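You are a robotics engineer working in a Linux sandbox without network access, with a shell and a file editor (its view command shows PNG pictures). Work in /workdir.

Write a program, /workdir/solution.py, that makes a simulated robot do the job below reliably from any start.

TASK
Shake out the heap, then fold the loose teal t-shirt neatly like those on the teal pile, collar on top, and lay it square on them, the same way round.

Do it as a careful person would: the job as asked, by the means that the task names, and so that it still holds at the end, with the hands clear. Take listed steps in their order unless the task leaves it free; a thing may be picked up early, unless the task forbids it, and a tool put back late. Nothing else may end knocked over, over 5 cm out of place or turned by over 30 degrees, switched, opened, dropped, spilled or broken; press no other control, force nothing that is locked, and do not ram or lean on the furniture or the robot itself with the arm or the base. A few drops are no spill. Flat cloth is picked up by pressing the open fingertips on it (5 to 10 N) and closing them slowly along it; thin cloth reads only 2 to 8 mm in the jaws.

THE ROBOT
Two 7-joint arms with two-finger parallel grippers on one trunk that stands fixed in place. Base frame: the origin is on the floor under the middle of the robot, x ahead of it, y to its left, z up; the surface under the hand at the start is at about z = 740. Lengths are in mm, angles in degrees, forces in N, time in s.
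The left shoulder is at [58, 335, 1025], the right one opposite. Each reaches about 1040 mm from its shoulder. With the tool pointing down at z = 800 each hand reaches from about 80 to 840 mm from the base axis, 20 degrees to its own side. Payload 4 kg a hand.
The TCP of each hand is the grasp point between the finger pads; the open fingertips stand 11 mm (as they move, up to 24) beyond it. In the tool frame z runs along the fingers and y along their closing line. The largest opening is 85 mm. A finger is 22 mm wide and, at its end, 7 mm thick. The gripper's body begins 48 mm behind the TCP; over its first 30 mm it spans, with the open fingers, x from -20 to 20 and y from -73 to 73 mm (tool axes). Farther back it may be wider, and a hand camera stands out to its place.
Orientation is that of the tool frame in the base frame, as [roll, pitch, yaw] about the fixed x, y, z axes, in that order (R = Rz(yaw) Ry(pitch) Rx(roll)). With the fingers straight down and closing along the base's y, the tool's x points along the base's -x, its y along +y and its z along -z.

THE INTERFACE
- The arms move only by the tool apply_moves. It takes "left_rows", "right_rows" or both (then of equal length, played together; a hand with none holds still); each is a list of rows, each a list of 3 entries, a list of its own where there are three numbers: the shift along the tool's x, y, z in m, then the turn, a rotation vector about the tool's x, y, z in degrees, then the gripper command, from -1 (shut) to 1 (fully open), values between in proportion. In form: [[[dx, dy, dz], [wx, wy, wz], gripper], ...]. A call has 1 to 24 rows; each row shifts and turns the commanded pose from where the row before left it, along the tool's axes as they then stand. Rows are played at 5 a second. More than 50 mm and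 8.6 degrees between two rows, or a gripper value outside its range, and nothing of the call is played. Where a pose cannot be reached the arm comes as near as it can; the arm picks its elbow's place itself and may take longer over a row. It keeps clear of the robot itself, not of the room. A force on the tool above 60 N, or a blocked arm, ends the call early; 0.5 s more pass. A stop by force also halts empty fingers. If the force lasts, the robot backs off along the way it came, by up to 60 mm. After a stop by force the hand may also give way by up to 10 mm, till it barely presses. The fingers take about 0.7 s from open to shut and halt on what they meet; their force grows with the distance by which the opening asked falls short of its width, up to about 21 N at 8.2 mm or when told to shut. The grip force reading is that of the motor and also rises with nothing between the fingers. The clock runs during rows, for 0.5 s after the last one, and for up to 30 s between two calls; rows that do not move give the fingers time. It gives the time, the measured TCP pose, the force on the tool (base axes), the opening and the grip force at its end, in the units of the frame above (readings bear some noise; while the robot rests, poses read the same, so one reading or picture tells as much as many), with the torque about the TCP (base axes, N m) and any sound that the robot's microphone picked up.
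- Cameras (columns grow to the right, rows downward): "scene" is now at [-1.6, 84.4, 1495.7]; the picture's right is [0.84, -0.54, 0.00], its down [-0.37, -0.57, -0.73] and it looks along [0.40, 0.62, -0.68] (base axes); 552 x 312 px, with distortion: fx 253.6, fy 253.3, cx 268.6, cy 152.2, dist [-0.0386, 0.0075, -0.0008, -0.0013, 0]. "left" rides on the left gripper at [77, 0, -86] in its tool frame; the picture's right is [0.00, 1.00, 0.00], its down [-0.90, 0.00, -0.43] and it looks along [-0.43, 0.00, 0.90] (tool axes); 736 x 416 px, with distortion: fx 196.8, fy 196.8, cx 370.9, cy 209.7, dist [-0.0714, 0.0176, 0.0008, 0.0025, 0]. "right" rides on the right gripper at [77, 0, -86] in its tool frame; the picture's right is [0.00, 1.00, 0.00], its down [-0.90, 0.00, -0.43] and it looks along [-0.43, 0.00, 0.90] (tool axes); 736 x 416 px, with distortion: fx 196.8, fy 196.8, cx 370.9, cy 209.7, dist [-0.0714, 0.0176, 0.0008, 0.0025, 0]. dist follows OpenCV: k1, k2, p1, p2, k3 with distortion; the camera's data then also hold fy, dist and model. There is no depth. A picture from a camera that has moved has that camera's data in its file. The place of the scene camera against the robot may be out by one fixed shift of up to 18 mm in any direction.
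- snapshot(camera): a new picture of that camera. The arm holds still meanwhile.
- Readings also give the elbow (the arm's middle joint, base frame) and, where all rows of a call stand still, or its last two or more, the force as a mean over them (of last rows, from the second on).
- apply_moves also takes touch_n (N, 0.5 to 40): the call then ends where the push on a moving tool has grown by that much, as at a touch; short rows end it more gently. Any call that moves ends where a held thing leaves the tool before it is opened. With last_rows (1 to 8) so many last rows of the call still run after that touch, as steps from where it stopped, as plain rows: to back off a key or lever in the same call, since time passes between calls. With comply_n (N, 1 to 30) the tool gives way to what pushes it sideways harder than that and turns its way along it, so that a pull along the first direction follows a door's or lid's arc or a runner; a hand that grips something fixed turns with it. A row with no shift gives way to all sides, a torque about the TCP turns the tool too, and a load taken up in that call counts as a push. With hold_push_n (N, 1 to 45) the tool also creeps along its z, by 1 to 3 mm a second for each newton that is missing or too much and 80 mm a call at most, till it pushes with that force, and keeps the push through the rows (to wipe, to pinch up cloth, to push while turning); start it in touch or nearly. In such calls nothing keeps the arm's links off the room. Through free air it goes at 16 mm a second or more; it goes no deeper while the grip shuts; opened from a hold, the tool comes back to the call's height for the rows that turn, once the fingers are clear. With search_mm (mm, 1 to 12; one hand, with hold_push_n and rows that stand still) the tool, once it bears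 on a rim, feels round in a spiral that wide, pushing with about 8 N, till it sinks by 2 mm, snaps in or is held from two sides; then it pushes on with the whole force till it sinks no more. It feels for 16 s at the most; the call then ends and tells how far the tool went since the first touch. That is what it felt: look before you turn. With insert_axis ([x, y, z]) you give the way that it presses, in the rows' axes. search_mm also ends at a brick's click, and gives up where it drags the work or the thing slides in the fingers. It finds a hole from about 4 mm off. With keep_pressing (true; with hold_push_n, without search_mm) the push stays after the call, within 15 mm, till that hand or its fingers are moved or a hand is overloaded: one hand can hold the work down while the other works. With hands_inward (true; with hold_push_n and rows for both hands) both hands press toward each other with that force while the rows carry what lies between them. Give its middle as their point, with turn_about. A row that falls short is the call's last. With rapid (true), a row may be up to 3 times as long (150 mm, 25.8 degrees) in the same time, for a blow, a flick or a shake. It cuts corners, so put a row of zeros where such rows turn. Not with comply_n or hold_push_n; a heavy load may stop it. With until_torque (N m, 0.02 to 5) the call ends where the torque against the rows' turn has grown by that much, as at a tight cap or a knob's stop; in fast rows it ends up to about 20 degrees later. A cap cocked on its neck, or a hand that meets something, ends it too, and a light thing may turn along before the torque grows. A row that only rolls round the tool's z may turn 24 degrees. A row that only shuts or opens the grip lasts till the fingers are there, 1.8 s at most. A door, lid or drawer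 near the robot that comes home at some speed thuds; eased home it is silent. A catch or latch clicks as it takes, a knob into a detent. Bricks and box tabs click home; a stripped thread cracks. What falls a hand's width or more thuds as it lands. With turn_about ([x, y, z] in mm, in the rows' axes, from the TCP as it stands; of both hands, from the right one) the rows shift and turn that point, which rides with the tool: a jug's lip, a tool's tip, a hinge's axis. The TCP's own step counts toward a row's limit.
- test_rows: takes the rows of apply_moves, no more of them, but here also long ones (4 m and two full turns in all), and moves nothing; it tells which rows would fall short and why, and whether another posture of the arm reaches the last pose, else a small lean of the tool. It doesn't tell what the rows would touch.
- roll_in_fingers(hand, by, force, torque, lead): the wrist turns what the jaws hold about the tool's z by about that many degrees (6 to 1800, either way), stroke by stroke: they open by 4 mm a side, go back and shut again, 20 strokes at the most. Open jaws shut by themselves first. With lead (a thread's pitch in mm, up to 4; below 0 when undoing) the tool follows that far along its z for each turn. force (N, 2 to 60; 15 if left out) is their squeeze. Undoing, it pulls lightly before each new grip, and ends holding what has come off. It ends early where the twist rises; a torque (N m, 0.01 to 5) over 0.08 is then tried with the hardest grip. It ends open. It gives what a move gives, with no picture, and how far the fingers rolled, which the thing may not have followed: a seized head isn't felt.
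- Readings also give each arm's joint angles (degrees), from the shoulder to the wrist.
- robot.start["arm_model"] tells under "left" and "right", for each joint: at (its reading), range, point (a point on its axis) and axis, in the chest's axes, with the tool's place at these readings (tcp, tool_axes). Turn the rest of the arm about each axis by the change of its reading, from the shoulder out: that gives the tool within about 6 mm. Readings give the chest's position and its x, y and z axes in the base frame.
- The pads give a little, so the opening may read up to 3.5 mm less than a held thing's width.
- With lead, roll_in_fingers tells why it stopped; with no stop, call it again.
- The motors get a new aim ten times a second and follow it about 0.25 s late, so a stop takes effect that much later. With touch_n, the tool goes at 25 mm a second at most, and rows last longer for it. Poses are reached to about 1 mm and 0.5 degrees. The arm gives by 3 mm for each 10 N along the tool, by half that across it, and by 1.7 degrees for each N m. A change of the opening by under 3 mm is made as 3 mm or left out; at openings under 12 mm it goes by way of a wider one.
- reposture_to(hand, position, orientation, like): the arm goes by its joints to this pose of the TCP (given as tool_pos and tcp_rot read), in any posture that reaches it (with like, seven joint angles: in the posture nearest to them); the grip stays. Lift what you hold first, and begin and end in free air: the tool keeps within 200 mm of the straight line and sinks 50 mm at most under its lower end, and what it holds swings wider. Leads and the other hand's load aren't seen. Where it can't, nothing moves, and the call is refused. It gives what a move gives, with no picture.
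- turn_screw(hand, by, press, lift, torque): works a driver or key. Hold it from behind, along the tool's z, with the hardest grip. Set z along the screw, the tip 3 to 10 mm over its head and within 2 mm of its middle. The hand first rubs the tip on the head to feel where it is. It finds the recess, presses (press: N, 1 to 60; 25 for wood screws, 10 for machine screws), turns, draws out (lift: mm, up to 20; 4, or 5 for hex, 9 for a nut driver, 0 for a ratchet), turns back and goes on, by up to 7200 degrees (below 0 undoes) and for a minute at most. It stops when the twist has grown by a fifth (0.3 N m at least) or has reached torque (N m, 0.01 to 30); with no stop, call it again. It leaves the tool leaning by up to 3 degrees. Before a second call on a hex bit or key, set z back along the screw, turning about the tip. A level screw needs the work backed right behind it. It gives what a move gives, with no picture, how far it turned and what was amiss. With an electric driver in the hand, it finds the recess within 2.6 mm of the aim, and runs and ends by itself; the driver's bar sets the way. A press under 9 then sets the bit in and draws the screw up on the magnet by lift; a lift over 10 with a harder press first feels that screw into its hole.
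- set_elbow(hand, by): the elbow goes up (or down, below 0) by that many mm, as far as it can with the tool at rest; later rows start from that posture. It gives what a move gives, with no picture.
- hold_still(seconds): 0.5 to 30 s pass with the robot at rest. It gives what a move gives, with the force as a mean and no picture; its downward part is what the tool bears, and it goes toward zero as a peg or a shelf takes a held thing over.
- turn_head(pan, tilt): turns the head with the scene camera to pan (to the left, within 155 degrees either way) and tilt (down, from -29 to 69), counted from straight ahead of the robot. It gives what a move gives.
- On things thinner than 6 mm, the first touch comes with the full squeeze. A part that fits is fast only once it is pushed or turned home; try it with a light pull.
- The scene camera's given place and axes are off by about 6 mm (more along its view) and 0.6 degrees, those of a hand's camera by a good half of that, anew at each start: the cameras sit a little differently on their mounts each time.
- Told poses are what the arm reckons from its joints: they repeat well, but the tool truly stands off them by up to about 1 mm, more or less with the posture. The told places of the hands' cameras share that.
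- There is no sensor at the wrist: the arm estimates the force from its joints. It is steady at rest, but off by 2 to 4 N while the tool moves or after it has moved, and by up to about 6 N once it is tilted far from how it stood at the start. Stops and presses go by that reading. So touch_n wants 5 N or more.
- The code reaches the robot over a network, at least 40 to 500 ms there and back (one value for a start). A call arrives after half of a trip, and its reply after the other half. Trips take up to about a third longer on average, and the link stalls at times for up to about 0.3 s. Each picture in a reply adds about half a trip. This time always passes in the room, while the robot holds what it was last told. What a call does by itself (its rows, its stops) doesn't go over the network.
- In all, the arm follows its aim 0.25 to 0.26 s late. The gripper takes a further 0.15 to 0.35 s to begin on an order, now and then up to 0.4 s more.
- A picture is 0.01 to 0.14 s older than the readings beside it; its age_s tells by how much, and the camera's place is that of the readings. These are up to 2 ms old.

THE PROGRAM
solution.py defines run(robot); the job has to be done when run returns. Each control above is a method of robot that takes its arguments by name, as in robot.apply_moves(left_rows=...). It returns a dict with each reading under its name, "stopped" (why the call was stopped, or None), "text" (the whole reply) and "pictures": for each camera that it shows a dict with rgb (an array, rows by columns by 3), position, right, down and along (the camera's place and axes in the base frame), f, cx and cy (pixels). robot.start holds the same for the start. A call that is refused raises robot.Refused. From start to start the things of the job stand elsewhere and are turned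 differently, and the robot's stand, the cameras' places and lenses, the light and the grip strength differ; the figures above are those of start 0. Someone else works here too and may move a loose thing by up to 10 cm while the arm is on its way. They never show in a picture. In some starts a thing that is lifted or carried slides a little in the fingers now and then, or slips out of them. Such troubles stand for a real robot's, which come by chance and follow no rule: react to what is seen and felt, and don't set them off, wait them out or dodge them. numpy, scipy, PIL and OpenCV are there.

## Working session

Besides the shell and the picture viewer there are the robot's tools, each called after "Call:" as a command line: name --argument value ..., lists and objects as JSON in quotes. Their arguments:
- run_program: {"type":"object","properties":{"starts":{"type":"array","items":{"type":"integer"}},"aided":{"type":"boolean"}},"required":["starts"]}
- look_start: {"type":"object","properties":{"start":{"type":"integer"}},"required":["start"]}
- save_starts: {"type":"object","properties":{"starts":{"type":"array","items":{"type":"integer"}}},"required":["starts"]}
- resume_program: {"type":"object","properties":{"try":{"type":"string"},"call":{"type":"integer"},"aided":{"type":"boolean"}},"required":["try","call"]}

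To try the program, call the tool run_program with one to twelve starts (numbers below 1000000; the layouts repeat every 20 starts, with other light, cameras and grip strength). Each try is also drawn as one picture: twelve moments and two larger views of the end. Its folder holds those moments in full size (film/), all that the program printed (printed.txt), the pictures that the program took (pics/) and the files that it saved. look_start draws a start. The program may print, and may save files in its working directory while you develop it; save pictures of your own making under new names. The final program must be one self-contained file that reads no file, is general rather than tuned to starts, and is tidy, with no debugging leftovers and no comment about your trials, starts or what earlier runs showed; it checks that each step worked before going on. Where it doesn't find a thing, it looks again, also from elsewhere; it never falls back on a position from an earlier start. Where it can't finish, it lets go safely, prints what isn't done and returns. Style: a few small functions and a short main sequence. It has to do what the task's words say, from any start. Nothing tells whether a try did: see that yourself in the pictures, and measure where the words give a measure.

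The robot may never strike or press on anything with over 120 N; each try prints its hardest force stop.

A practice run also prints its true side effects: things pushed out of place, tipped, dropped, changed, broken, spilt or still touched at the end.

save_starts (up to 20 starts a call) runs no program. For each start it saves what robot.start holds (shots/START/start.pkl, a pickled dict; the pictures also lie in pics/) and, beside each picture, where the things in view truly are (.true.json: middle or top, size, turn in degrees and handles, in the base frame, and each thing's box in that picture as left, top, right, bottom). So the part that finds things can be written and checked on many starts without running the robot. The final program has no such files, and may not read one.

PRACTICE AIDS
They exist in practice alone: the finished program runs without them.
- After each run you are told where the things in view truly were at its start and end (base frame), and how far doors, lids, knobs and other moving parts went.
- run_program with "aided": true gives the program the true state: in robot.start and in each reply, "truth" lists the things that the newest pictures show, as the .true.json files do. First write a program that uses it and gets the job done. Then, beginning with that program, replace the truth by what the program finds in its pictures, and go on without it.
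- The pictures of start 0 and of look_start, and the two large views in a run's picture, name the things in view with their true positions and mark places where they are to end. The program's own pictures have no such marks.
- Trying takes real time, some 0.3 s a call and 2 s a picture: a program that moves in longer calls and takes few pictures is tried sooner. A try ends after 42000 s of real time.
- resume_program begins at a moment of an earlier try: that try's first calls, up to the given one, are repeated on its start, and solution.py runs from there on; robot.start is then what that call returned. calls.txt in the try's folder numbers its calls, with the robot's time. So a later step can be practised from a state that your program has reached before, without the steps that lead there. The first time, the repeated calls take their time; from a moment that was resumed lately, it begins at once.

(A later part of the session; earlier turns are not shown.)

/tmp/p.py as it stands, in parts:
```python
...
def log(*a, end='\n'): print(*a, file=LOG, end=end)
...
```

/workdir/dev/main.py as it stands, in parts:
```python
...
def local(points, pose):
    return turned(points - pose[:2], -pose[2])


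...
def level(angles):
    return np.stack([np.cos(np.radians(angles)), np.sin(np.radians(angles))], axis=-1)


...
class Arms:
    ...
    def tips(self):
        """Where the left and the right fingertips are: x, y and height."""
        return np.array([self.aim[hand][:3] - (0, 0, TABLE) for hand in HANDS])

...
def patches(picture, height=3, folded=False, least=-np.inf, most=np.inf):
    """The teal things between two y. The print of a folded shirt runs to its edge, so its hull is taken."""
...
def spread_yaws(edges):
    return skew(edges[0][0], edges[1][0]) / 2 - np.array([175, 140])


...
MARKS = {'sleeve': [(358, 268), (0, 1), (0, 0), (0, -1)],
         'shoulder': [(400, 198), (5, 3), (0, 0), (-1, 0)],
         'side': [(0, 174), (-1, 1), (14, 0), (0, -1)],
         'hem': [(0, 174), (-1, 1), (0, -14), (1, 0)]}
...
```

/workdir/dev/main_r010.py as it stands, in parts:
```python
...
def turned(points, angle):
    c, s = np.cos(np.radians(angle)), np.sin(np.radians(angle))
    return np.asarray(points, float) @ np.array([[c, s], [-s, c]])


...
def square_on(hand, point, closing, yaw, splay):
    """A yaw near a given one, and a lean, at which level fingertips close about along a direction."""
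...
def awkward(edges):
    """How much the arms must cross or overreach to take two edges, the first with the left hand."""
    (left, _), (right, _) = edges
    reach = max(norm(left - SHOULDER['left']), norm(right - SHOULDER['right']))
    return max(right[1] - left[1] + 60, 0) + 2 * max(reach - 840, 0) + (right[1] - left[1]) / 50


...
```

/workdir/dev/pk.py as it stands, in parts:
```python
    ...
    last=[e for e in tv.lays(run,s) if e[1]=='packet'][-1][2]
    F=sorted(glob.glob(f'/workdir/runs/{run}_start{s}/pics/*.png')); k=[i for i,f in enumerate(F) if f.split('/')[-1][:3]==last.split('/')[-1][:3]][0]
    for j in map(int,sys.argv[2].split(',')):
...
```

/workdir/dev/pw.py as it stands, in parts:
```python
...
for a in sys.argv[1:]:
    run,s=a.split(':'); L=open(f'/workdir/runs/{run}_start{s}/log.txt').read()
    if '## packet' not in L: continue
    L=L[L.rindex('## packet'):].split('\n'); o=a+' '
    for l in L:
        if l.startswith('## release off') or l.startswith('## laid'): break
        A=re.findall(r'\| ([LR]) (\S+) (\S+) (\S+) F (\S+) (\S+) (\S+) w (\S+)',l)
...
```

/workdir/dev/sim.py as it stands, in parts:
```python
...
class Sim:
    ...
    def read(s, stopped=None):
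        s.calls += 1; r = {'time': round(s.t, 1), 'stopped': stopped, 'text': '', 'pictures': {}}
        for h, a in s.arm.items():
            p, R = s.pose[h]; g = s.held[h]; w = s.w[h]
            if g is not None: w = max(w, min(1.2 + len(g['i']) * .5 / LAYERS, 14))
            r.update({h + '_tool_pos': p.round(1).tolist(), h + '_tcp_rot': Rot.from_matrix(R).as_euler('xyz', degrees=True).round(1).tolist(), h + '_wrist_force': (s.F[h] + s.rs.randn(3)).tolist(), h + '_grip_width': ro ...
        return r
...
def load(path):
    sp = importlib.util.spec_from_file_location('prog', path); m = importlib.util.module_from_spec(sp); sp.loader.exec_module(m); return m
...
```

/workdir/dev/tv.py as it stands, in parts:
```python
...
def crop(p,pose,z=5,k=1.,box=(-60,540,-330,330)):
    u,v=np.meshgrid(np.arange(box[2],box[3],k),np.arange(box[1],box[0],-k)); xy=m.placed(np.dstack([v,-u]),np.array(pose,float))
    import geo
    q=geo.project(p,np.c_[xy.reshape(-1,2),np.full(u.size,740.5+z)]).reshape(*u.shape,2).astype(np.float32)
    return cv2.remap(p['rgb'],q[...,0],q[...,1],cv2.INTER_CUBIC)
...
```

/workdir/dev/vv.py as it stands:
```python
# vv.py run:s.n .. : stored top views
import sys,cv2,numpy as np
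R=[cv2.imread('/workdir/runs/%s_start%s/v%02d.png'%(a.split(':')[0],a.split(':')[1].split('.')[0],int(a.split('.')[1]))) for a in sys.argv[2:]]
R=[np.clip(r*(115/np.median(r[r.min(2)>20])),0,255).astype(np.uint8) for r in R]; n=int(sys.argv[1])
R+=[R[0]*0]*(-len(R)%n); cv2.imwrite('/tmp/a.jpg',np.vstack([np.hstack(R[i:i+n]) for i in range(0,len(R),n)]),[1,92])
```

View /tmp/a.jpg

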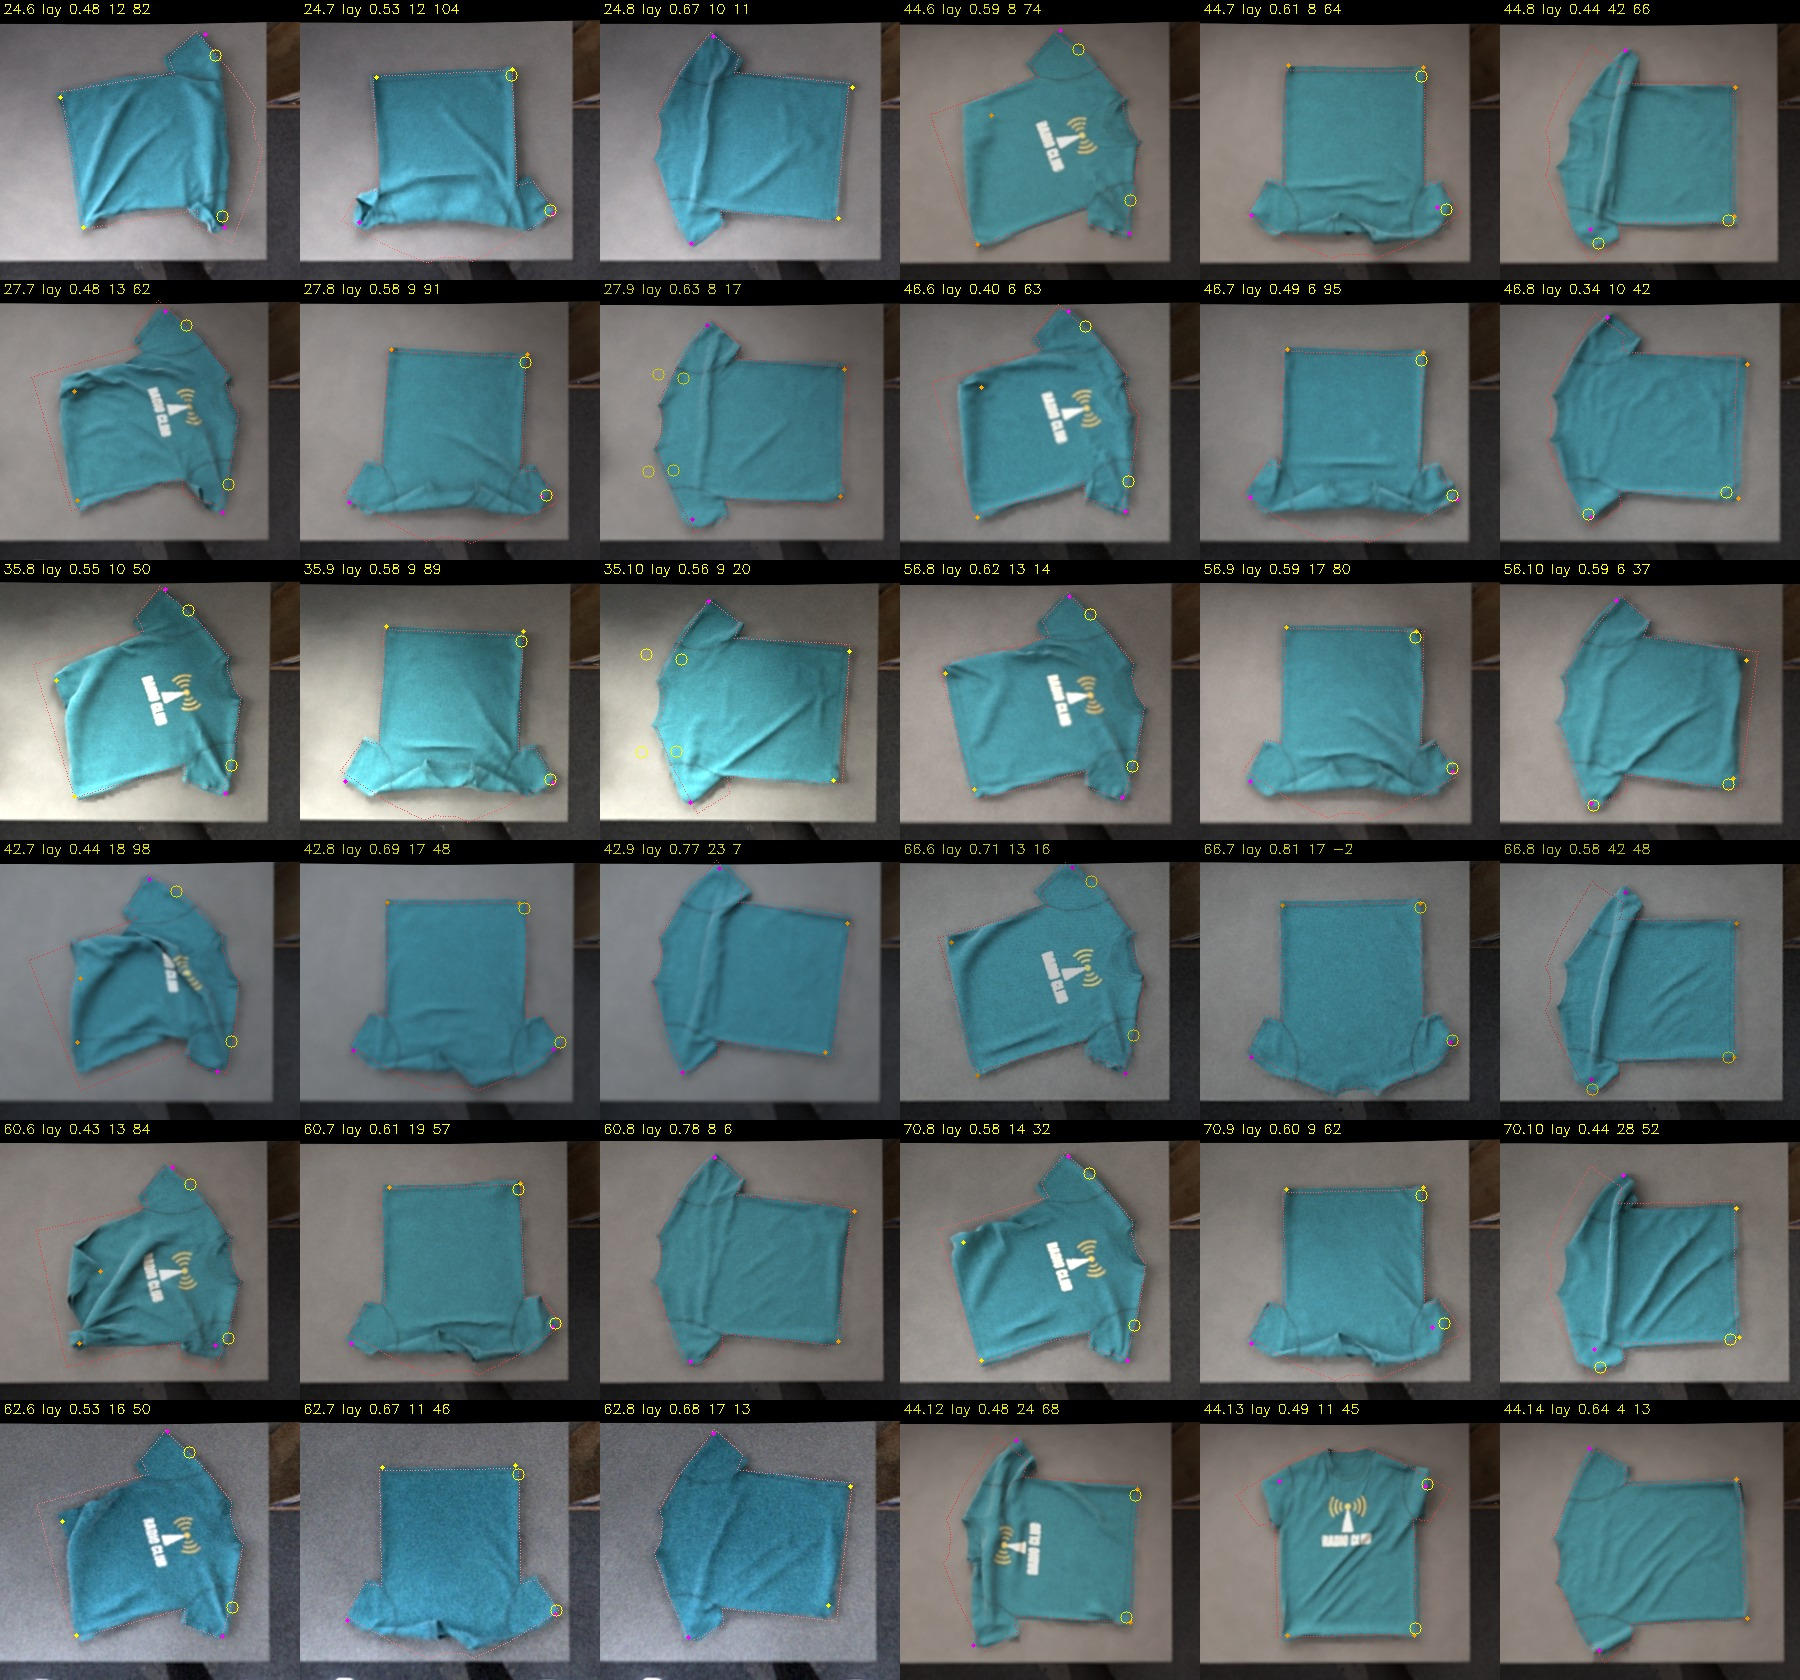

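```bash
cd /workdir/dev; cat > /tmp/t2.py <<'E'
import pickle,sys,numpy as np
sys.path.insert(0,'/workdir/dev'); import tv
m=tv.m
R=pickle.load(open('/tmp/seq.pkl','rb')); o=[]
for seq in R:
    for a,b in zip(seq,seq[1:]):
        if a and b and b['hold'].startswith(('side','top','hem')) and not a['hold'].startswith(('side','top','hem')): o.append('%s %s%d/%d>%s'%(b['id'][4:],'UD'[not b['up']],b['ang'],b['short'],b['hold'][:3]+b['hold'][4:]))
print('  '.join(o))
def cost(pose,marks):
    E=[]
    for name,side in marks:
        due,out,aside,inw=m.turned(np.multiply(m.MARKS[name],(1,side)),pose[2]); E.append((due+pose[:2]+aside,inw))
    st,c=m.square_on(E,m.spread_yaws(E))
    return '%3.0f %s '%(m.awkward(E),[e[0].round().astype(int).tolist() for e in E])+' '.join('%d,%d(%d)'%(y,np.linalg.norm(l),np.degrees(np.arcsin(abs(m.level(y)@e[1])))) for (y,l),e in zip(st.values(),E))
for name,pose in [('ready',(590,-75,85)),('corner',(520,-70,70)),('hemlaid',(340,192,0)),('hemlaid130',(340,135,0)),('toplaid',(800,192,180))]:
    print(name)
    for side in (1,-1):
        for n,mk in [('side',[('sleeve',side),('side',side)]),('top',[('shoulder',side),('shoulder',-side)]),('tips',[('sleeve',side),('sleeve',-side)]),('hem',[('hem',side),('hem',-side)])]:
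            s=cost(np.array(pose,float),mk)
            if float(s.split()[0])<260: print('   ',n,side,s)
E
python /tmp/t2.py; grep -n -A12 "^def trail" main_r010.py
```

```text
24.6 D-80/81>top  25.6 U76/79>sid -1  25.11 D78/44>sid 1  26.10 D100/114>sid 1  27.7 U-74/60>top  27.12 D81/28>sid 1  28.6 U80/83>sid -1  29.7 D-174/148>sid 1  29.11 D94/43>sid 1  30.5 U102/204>sid 1  31.6 U78/52>sid -1  31.11 D82/62>sid 1  32.6 U77/93>sid -1  32.10 U78/6>sid -1  33.5 U90/67>sid 1  33.10 D77/35>sid 1  34.6 U80/40>sid -1  34.10 D82/74>sid 1  35.8 U-73/49>top  35.13 U84/60>sid 1  36.5 U76/46>sid -1  37.6 U74/77>sid -1  38.6 U76/93>sid -1  39.10 D72/57>sid 1  40.6 D72/71>sid 1  41.7 D70/47>sid 1  42.7 U-68/98>top  43.7 D74/52>sid 1  44.6 U-70/75>top  45.6 U80/69>sid -1  46.6 U-73/61>top  47.6 U81/85>sid -1  48.6 U78/93>sid -1  49.5 D30/228>sid -1  50.6 U74/50>sid -1  51.5 D44/229>sid -1  52.5 D42/216>sid -1  53.6 U76/91>sid -1  54.5 U81/31>sid 1  55.6 D73/63>sid 1  56.8 U-75/14>top  57.6 U78/85>sid -1  58.9 U76/83>sid -1  59.8 D-74/134>sid -1  60.6 U-78/82>top  61.7 D89/185>sid 1  62.6 U-75/50>top  63.5 D-46/199>top  64.8 U74/131>sid -1  65.6 U75/106>sid -1  66.6 U-74/15>top  67.6 U72/109>sid -1  68.6 U80/87>sid -1  69.7 D52/187>sid -1  70.8 U-74/31>top  71.5 D40/211>sid -1
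ready
    side 1  10 [[354, 305], [418, -46]] -95,0(0) -96,0(1)
    hem 1  19 [[431, -61], [749, -89]] -181,16(3) -185,16(0)
    side -1 131 [[888, 258], [765, -76]] -230,44(44) -104,24(9)
    top -1  97 [[822, 306], [428, 341]] -197,36(12) -153,31(31)
    tips -1 123 [[888, 258], [354, 305]] -230,44(44) -94,12(0)
    hem -1  23 [[749, -89], [431, -61]] -196,23(11) -183,12(1)
corner
    side 1   5 [[391, 358], [361, 3]] -111,0(1) -111,0(1)
    hem 1   9 [[370, -15], [670, -125]] -198,0(1) -21,0(1)
    side -1 107 [[894, 175], [688, -116]] -150,44(40) -110,0(0)
    top -1 182 [[843, 238], [471, 374]] -202,36(2) -155,44(44)
    tips -1 206 [[894, 175], [391, 358]] -165,36(55) -110,40(0)
    hem -1  55 [[670, -125], [370, -15]] -206,20(6) -199,16(0)
hemlaid
    side 1  74 [[698, 460], [354, 366]] -188,28(8) -152,16(27)
    top 1  23 [[740, 390], [740, -6]] -90,0(0) -99,23(9)
    tips 1   3 [[698, 460], [698, -76]] -178,0(1) -177,7(2)
    hem 1  15 [[340, 352], [340, 32]] -96,12(6) -92,0(2)
    side -1  34 [[698, -76], [354, 18]] -187,15(7) -174,7(5)
hemlaid130
    side 1  21 [[698, 403], [354, 309]] -183,24(3) -174,4(5)
    top 1  18 [[740, 333], [740, -63]] -90,0(0) -98,20(8)
    tips 1   2 [[698, 403], [698, -133]] -178,0(1) -177,4(2)
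    hem 1  14 [[340, 295], [340, -25]] -88,12(1) -92,0(2)
    side -1  41 [[698, -133], [354, -39]] -191,24(11) -180,12(0)
toplaid
    side 1  78 [[442, -76], [786, 18]] -186,32(6) -169,27(10)
    top -1   8 [[400, 390], [400, -6]] -90,0(0) -91,0(1)
    tips -1   2 [[442, 460], [442, -76]] -181,0(1) -181,0(1)
    hem -1  93 [[800, 352], [800, 32]] -113,23(23) -108,40(18)
386:def trail(arms):
387-    """Shakes the shirt out from the left hand and trails it on the table, its lowest tip first."""
388-    top, end = np.array([830, 0]), np.array([350, 490])
389-    arms.reach({'left': [spot('left', (arms.aim['left'][:2] + top) / 2, 420), spot('left', top - (60, 0), 560)]})
390-    arms.reach({'left': [spot('left', top + (-60, y), 560) for y in (120, 0, 120, 0)]}, step=125)
391-    arms.reach({'left': [spot('left', top, 500), spot('left', end + (top - end) * .25, 60), spot('left', end, 15)]},
392-               step=65)
393-    let_go(arms, ['left'], unit(end - top))
394-
395-
396-def spread(arms, edges, slant=0):
397-    """Lifts the shirt taut by two edges, shakes it and draws it onto the table."""
398-    skew = (heading(edges[0][0] - edges[1][0]) + 90) % 360 - 180
```

```bash
cd /workdir/dev; cat > /tmp/t3.py <<'E'
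import glob,os
o=[]
for run in ('012','013','014','015','016'):
  for d in sorted(glob.glob(f'/workdir/runs/{run}_start*')):
    s=d.split('start')[1]; n=0
    for l in open(d+'/log.txt'):
        if l.startswith('##') and not l.startswith(('## hold','## release')): n+=1
        if l.startswith('## hold hem'): o+=[f'{run}:{s}.{k if os.path.exists(d+"/v%02d.png"%k) else n}' for k in (n,n+1,n+2)]
print(' '.join(o))
E
A=$(python /tmp/t3.py); echo $A; python vv.py 6 $A; grep -A14 "hold hem" ../runs/016_start65/log.txt | cut -c1-200 | sed 's/ q [-0-9 ]*//g'
```

```text
012:21.11 012:21.12 012:21.13 012:23.13 012:23.14 012:23.15 013:35.16 013:35.17 013:35.18 014:40.10 014:40.11 014:40.12 014:44.12 014:44.13 014:44.14 014:46.11 014:46.12 014:46.13 015:53.8 015:53.9 015:53.10 015:57.11 015:57.12 015:57.13 016:65.13 016:65.14 016:65.13 016:67.13 016:67.13 016:67.13 016:70.14 016:70.15 016:70.14 016:71.11 016:71.12 016:71.13
## hold hem  ['404 2', '704 -2'] score=0.54 shrink=0.90 cost=18.15
c117  10 real 11 dt 4.3 t 315 | L 401 5 799 F 0 -1 0 w 42.4 T 3 1 -10| R 698 2 797 F 0 1 -1 w 42.0 T -5 8 -18
c118  3 real 22 dt 1.4 t 316 | L 399 7 768 F 0 -1 -2 w 42.4 T -3 -26 -9| R 698 2 767 F 1 0 0 w 42.0 T 15 30 -13
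c119  7 real 87 dt 2.7 t 319 | L 398 25 769 F 0 -5 4 w 2.9 T -5 -6 -10| R 697 22 768 F 0 -3 3 w 3.6 T 14 8 -23
c120  1 real 38 dt 1.2 t 320 | L 398 28 791 F 1 0 -2 w 2.5 T 5 28 -32| R 696 23 791 F -1 2 1 w 3.6 T -32 2 -28
c121  13 real 108 dt 3.7 t 324 | L 707 348 1267 F 0 -2 -2 w 2.5 T -22 -10 -26| R 703 28 1265 F 3 2 0 w 3.6 T 5 39 8
c122  8 real 64 dt 2.4 t 326 | L 705 347 1269 F 2 -1 -2 w 2.5 T -22 -1 -34| R 702 27 1265 F 1 2 -1 w 3.6 T 8 15 -10
c123  16 real 126 dt 4.2 t 330 | L 371 349 771 F 2 -5 -2 w 2.5 T 72 8 -16| R 367 37 774 F 3 2 0 w 3.6 T -6 39 -13
## release  ['364 348', '364 36', '-100 0'] h=9.00
c124  9 real 96 dt 3.1 t 333 | L 319 420 901 F 1 -2 -2 w 80.4 T 32 3 -22| R 315 -34 904 F -2 2 -1 w 80.0 T -25 -2 -26
c125  11 real 67 dt 3.8 t 337 | L 480 230 1250 F 0 -1 -1 w 84.4 T 3 0 -6| R 520 -129 980 F 1 0 0 w 83.2 T 0 12 -3
c126 snap truth ['301 387 742', '272 162 744', '632 80 745', '593 477 746'] neck 705 226 742 open 0.73 top 787.0 
## lay 678 317 -157  score=0.30 out=24.39 short=138.62 yoke=138.62 area=123300.00 up=1.00
## hold side 1  ['302 418', '578 469'] score=0.38 shrink=0.90 cost=173.44
## release side span=358 slant=9 rise=40 apart=279
```

View /tmp/a.jpg

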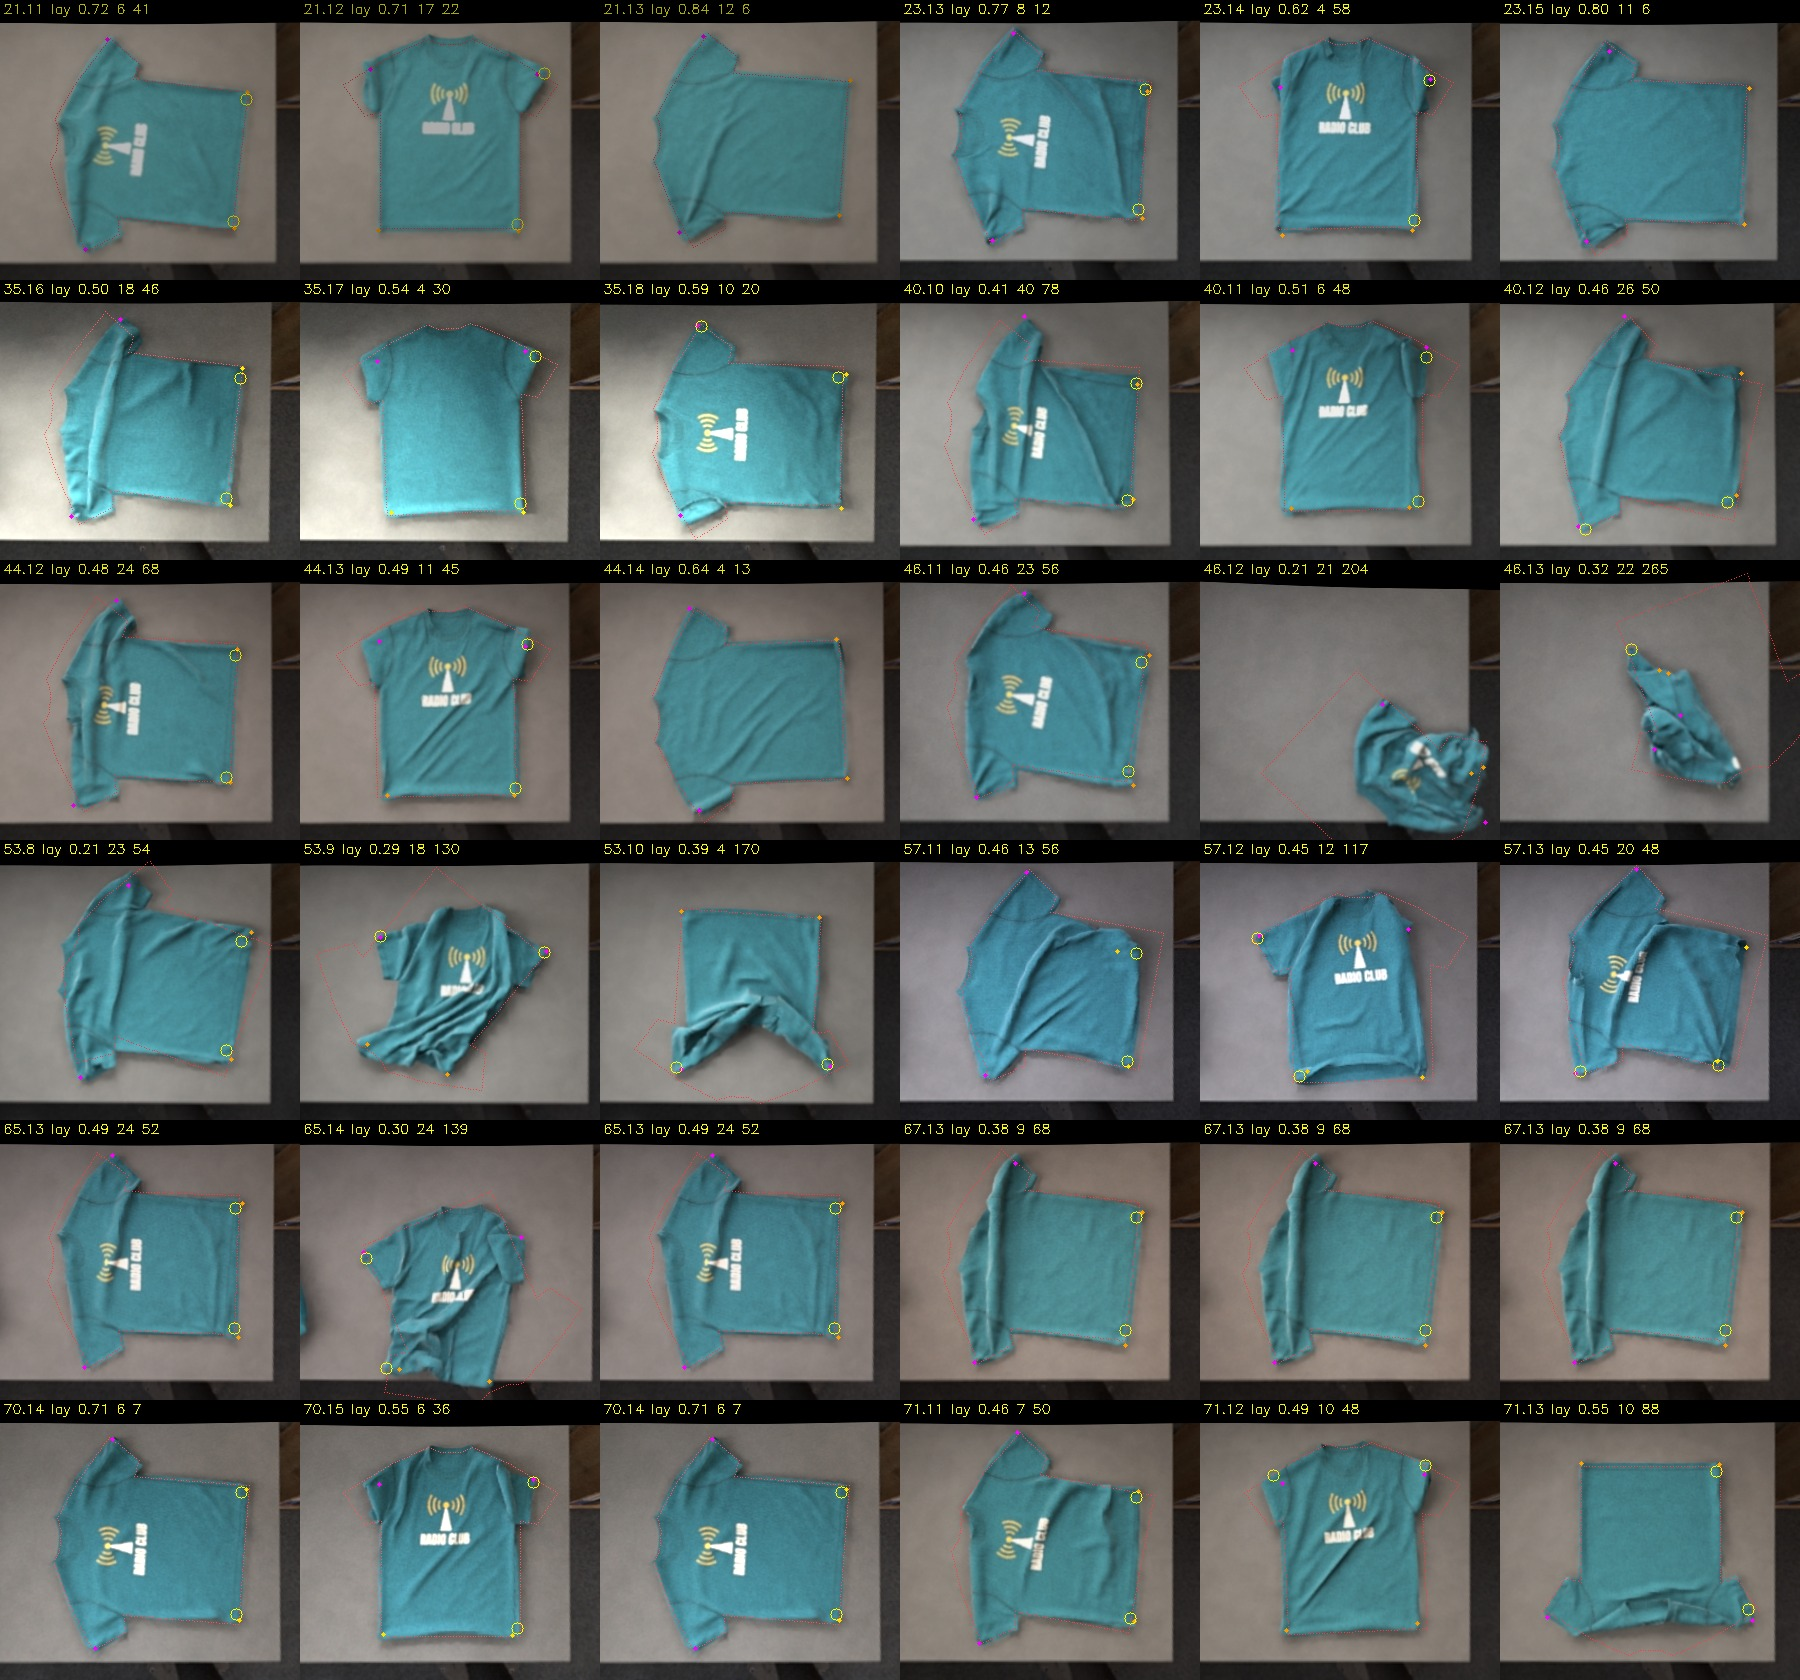

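```bash
cd /workdir/dev
for s in 64 69; do grep -B6 "release thin" ../runs/016_start$s/log.txt | cut -c1-220 | sed 's/ q [-0-9 ]*//g; s/T [-0-9 ]*//g; s/real [0-9]* dt [0-9.]*//'; done; python vv.py 6 016:64.{10,11,12,13,14,15,16,17} 016:69.{9,10}
```

```text
## hold side 1  ['315 372', '380 14'] score=0.55 shrink=1.00 cost=13.31
## release side span=358 slant=13 rise=64 apart=364
c99  14  t 249 | L 322 379 800 F -1 -2 0 w 41.6 | R 386 14 796 F -1 0 0 w 42.0 
c100  3  t 250 | L 322 379 767 F -1 0 2 w 41.6 | R 385 14 765 F 0 1 2 w 41.6 
c101  7  t 252 | L 341 374 767 F -1 0 3 w 0.0 | R 403 10 766 F -5 2 7 w 4.0 
c102  1  t 253 | L 341 374 792 F 0 0 1 w 0.0 | R 406 9 789 F 0 0 1 w 4.0 
## release thin  [] w=0.00
--
## hold side 1  ['315 370', '385 14'] score=0.56 shrink=1.00 cost=13.53
## release side span=358 slant=9 rise=40 apart=363
c107  14  t 265 | L 323 377 798 F 0 1 0 w 42.4 | R 391 14 794 F -1 1 1 w 41.6 
c108  3  t 267 | L 322 376 767 F -1 0 -2 w 42.4 | R 390 13 765 F -1 1 2 w 41.6 
c109  7  t 269 | L 340 371 767 F -3 1 8 w 0.0 | R 409 9 766 F -3 2 4 w 3.2 
c110  1  t 270 | L 342 371 791 F 0 1 1 w 0.0 | R 411 8 790 F -1 0 0 w 3.2 
## release thin  [] w=0.00
--
## side 508 -42 78  z=5.00
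## strip 505 -40 76  z=5.00 out=10.00 width=222.98 hemwidth=145.17 hem=32.38
c141  9  t 343 | L 564 3 800 F 0 -1 0 w 60.8 | R 411 16 800 F 0 0 1 w 60.0 
c142  3  t 344 | L 566 2 768 F 1 2 -1 w 60.8 | R 412 15 769 F -1 1 2 w 60.0 
c143  7  t 346 | L 574 28 767 F -1 -4 5 w 4.0 | R 416 44 766 F -1 0 2 w 0.0 
c144  1  t 347 | L 574 31 789 F 2 0 1 w 4.0 | R 416 44 791 F 0 0 1 w 0.0 
## release thin  [] w=0.00
--
## release  ['572 37', '422 48', '-24 -97'] h=14.71
c146  9  t 351 | L 560 53 911 F 0 0 -1 w 80.4 | R 406 -75 911 F 0 0 0 w 80.8 
c147  5  t 353 | L 568 10 796 F 0 1 -1 w 74.4 | R 415 22 797 F 0 1 2 w 74.8 
c148  3  t 354 | L 567 10 767 F 1 0 0 w 74.4 | R 416 22 768 F -1 1 1 w 74.8 
c149  7  t 357 | L 576 42 767 F -1 -3 3 w 6.4 | R 419 57 766 F -1 -1 1 w 0.0 
c150  1  t 358 | L 576 44 790 F 1 2 0 w 6.0 | R 420 57 791 F -1 0 0 w 0.0 
## release thin  [] w=0.00
## hold side -1  ['335 358', '381 6'] score=0.51 shrink=1.00 cost=9.76
## release side span=358 slant=9 rise=60 apart=354
c76  13  t 206 | L 343 361 796 F 2 0 0 w 42.0 | R 386 4 794 F 1 -1 0 w 42.3 
c77  3  t 208 | L 342 362 767 F 2 1 2 w 42.0 | R 386 4 766 F 1 -1 2 w 42.8 
c78  7  t 210 | L 361 355 768 F 0 0 0 w 0.0 | R 405 1 767 F -3 -1 4 w 4.1 
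c79  1  t 211 | L 362 355 792 F 1 0 -1 w 0.0 | R 407 0 789 F 1 0 -1 w 4.1 
## release thin  [] w=0.00
```

View /tmp/a.jpg

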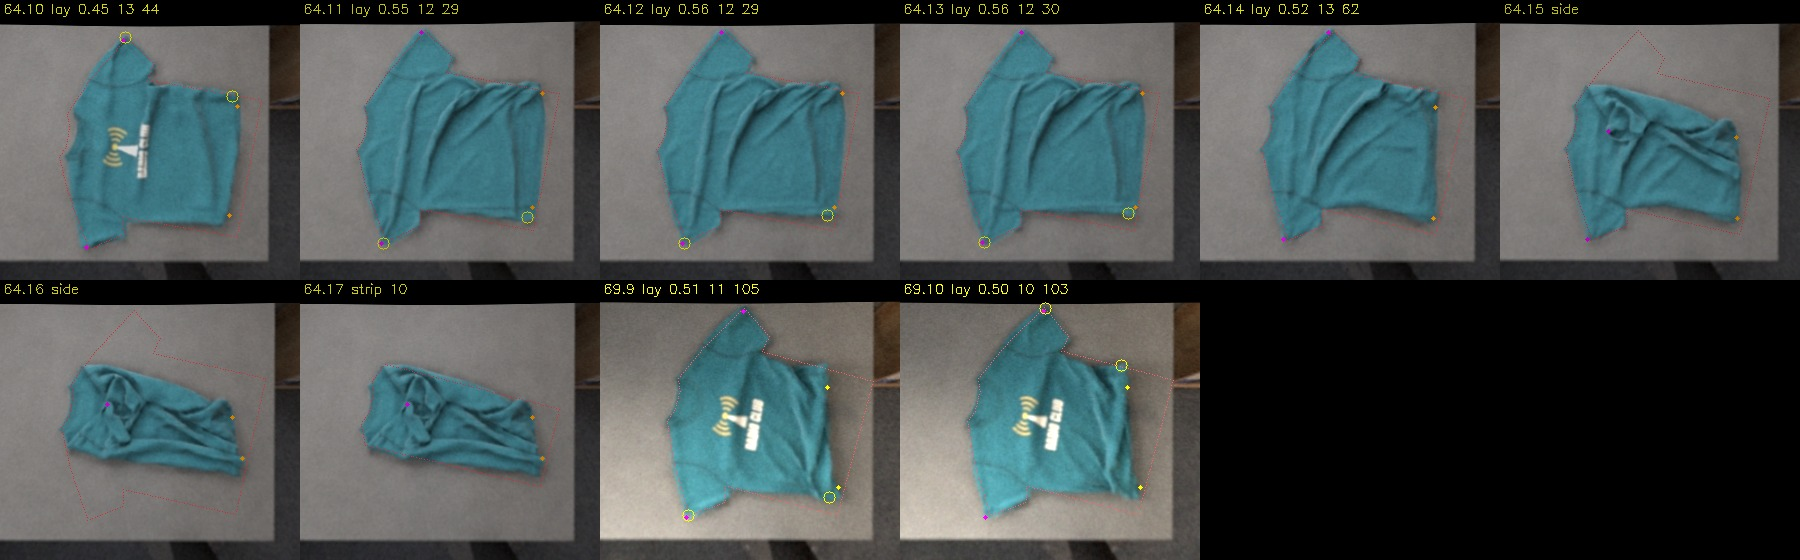

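```bash
cd /workdir/dev; cat > wl.py <<'E'
# wl.py RUN starts: wrist views during the transfer lift, on the table plane
import sys,re,glob,cv2,numpy as np,tv
m=tv.m; R=[]; run=sys.argv[1]
for s in sys.argv[2:]:
    d=f'/workdir/runs/{run}_start{s}'; L=open(d+'/log.txt').read()
    if '## packet' not in L: continue
    F=sorted(f for f in glob.glob(d+'/pics/*.png') if '/000_' not in f); k=-1; pose=None; tips=None
    for l in L.split('\n'):
        if l.startswith('## packet'): pose=np.array(list(map(float,l.split()[2:5])))
        if l.startswith(('## laid','## lay','## release off')): pose=None
        A=re.findall(r'\| [LR] (\S+) (\S+) (\S+) F \S+ \S+ \S+ w (\S+)',l)
        if A: tips=np.array(A,float) if len(A)==2 else None
        if ' snap' in l:
            k+=1
            if pose is not None and tips is not None and tips[:,3].max()<12 and 'scene' not in F[k]:
                p=tv.load(F[k]); tip=m.local(tips['right' in F[k],:2][0] if 0 else tips[int('right' in F[k]),:2],pose)
                im=tv.crop(p,pose,3,1.3,(-130,190,-160,160)); im=np.clip(im*(122/np.median(im[im.min(2)>20])),0,255).astype(np.uint8); px=lambda q:tuple(map(int,((160-q[1])/1.3,(190-q[0])/1.3)))
                c=m.local(np.vstack([q.inside for q in m.patches(p)]),pose); b=c[(abs(c[:,1]-tip[1])<25)&(c[:,0]<135)]
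                cv2.circle(im,px(tip),3,(255,255,0),-1); cv2.rectangle(im,px((135,tip[1]+25)),px((tip[0]+45,tip[1]-25)),(255,0,0))
                cv2.putText(im,'%s %s %.0f'%(s,F[k].split('_')[-1][0],b[:,0].max()-tip[0] if len(b) else -999),(3,14),0,.5,(255,255,0)); R.append(im)
R+=[R[0]*0]*(-len(R)%8); cv2.imwrite('/tmp/a.jpg',np.vstack([np.hstack(R[i:i+8]) for i in range(0,len(R),8)])[...,::-1],[1,92])
E
python wl.py 015 {48..59}
```

```text
Traceback (most recent call last):
  File "/workdir/dev/wl.py", line 18, in <module>
    c=m.local(np.vstack([q.inside for q in m.patches(p)]),pose); b=c[(abs(c[:,1]-tip[1])<25)&(c[:,0]<135)]
              ~~~~~~~~~^^^^^^^^^^^^^^^^^^^^^^^^^^^^^^^^^^
ValueError: need at least one array to concatenate
```

View /tmp/a.jpg

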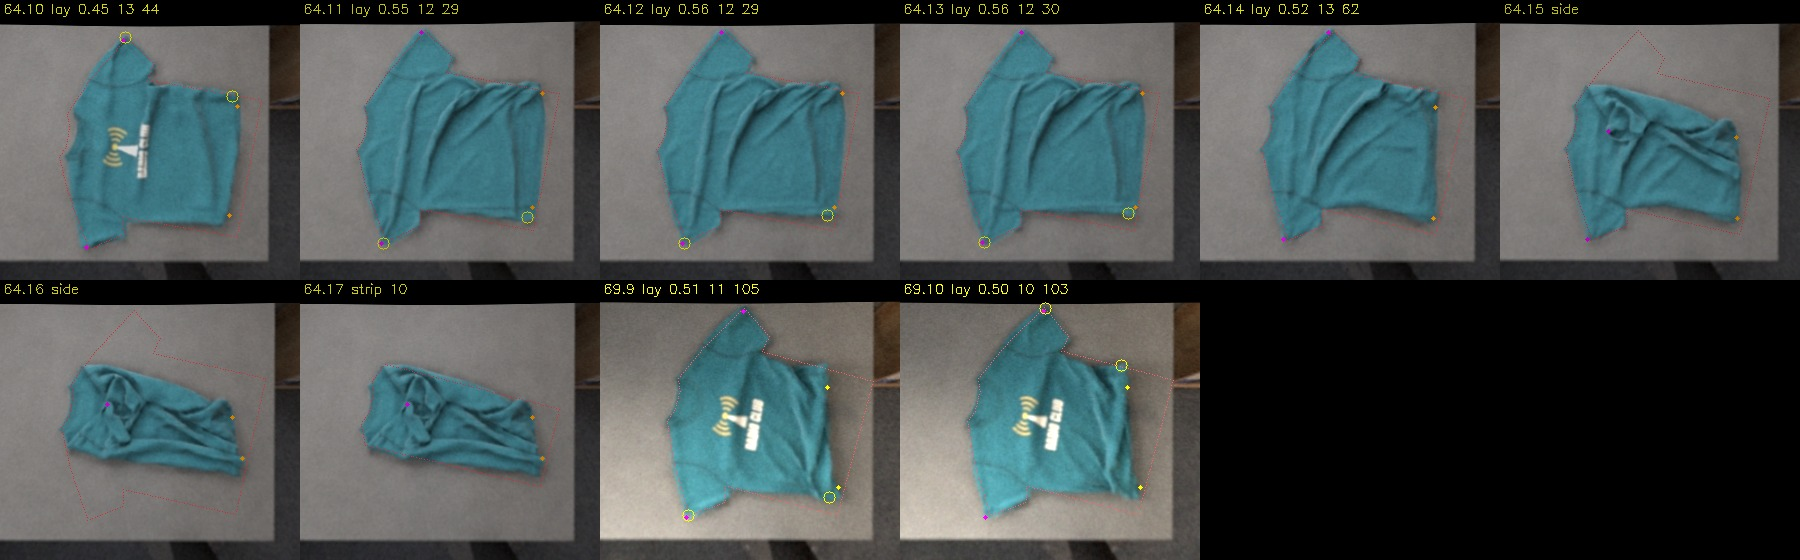

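```bash
cd /workdir/dev; sed -i 's/np.vstack(\[q.inside for q in m.patches(p)\])/np.vstack([np.zeros((1,2))]+[q.inside for q in m.patches(p)])/' wl.py; python wl.py 015 {48..59}
```

```text
(no output)
```

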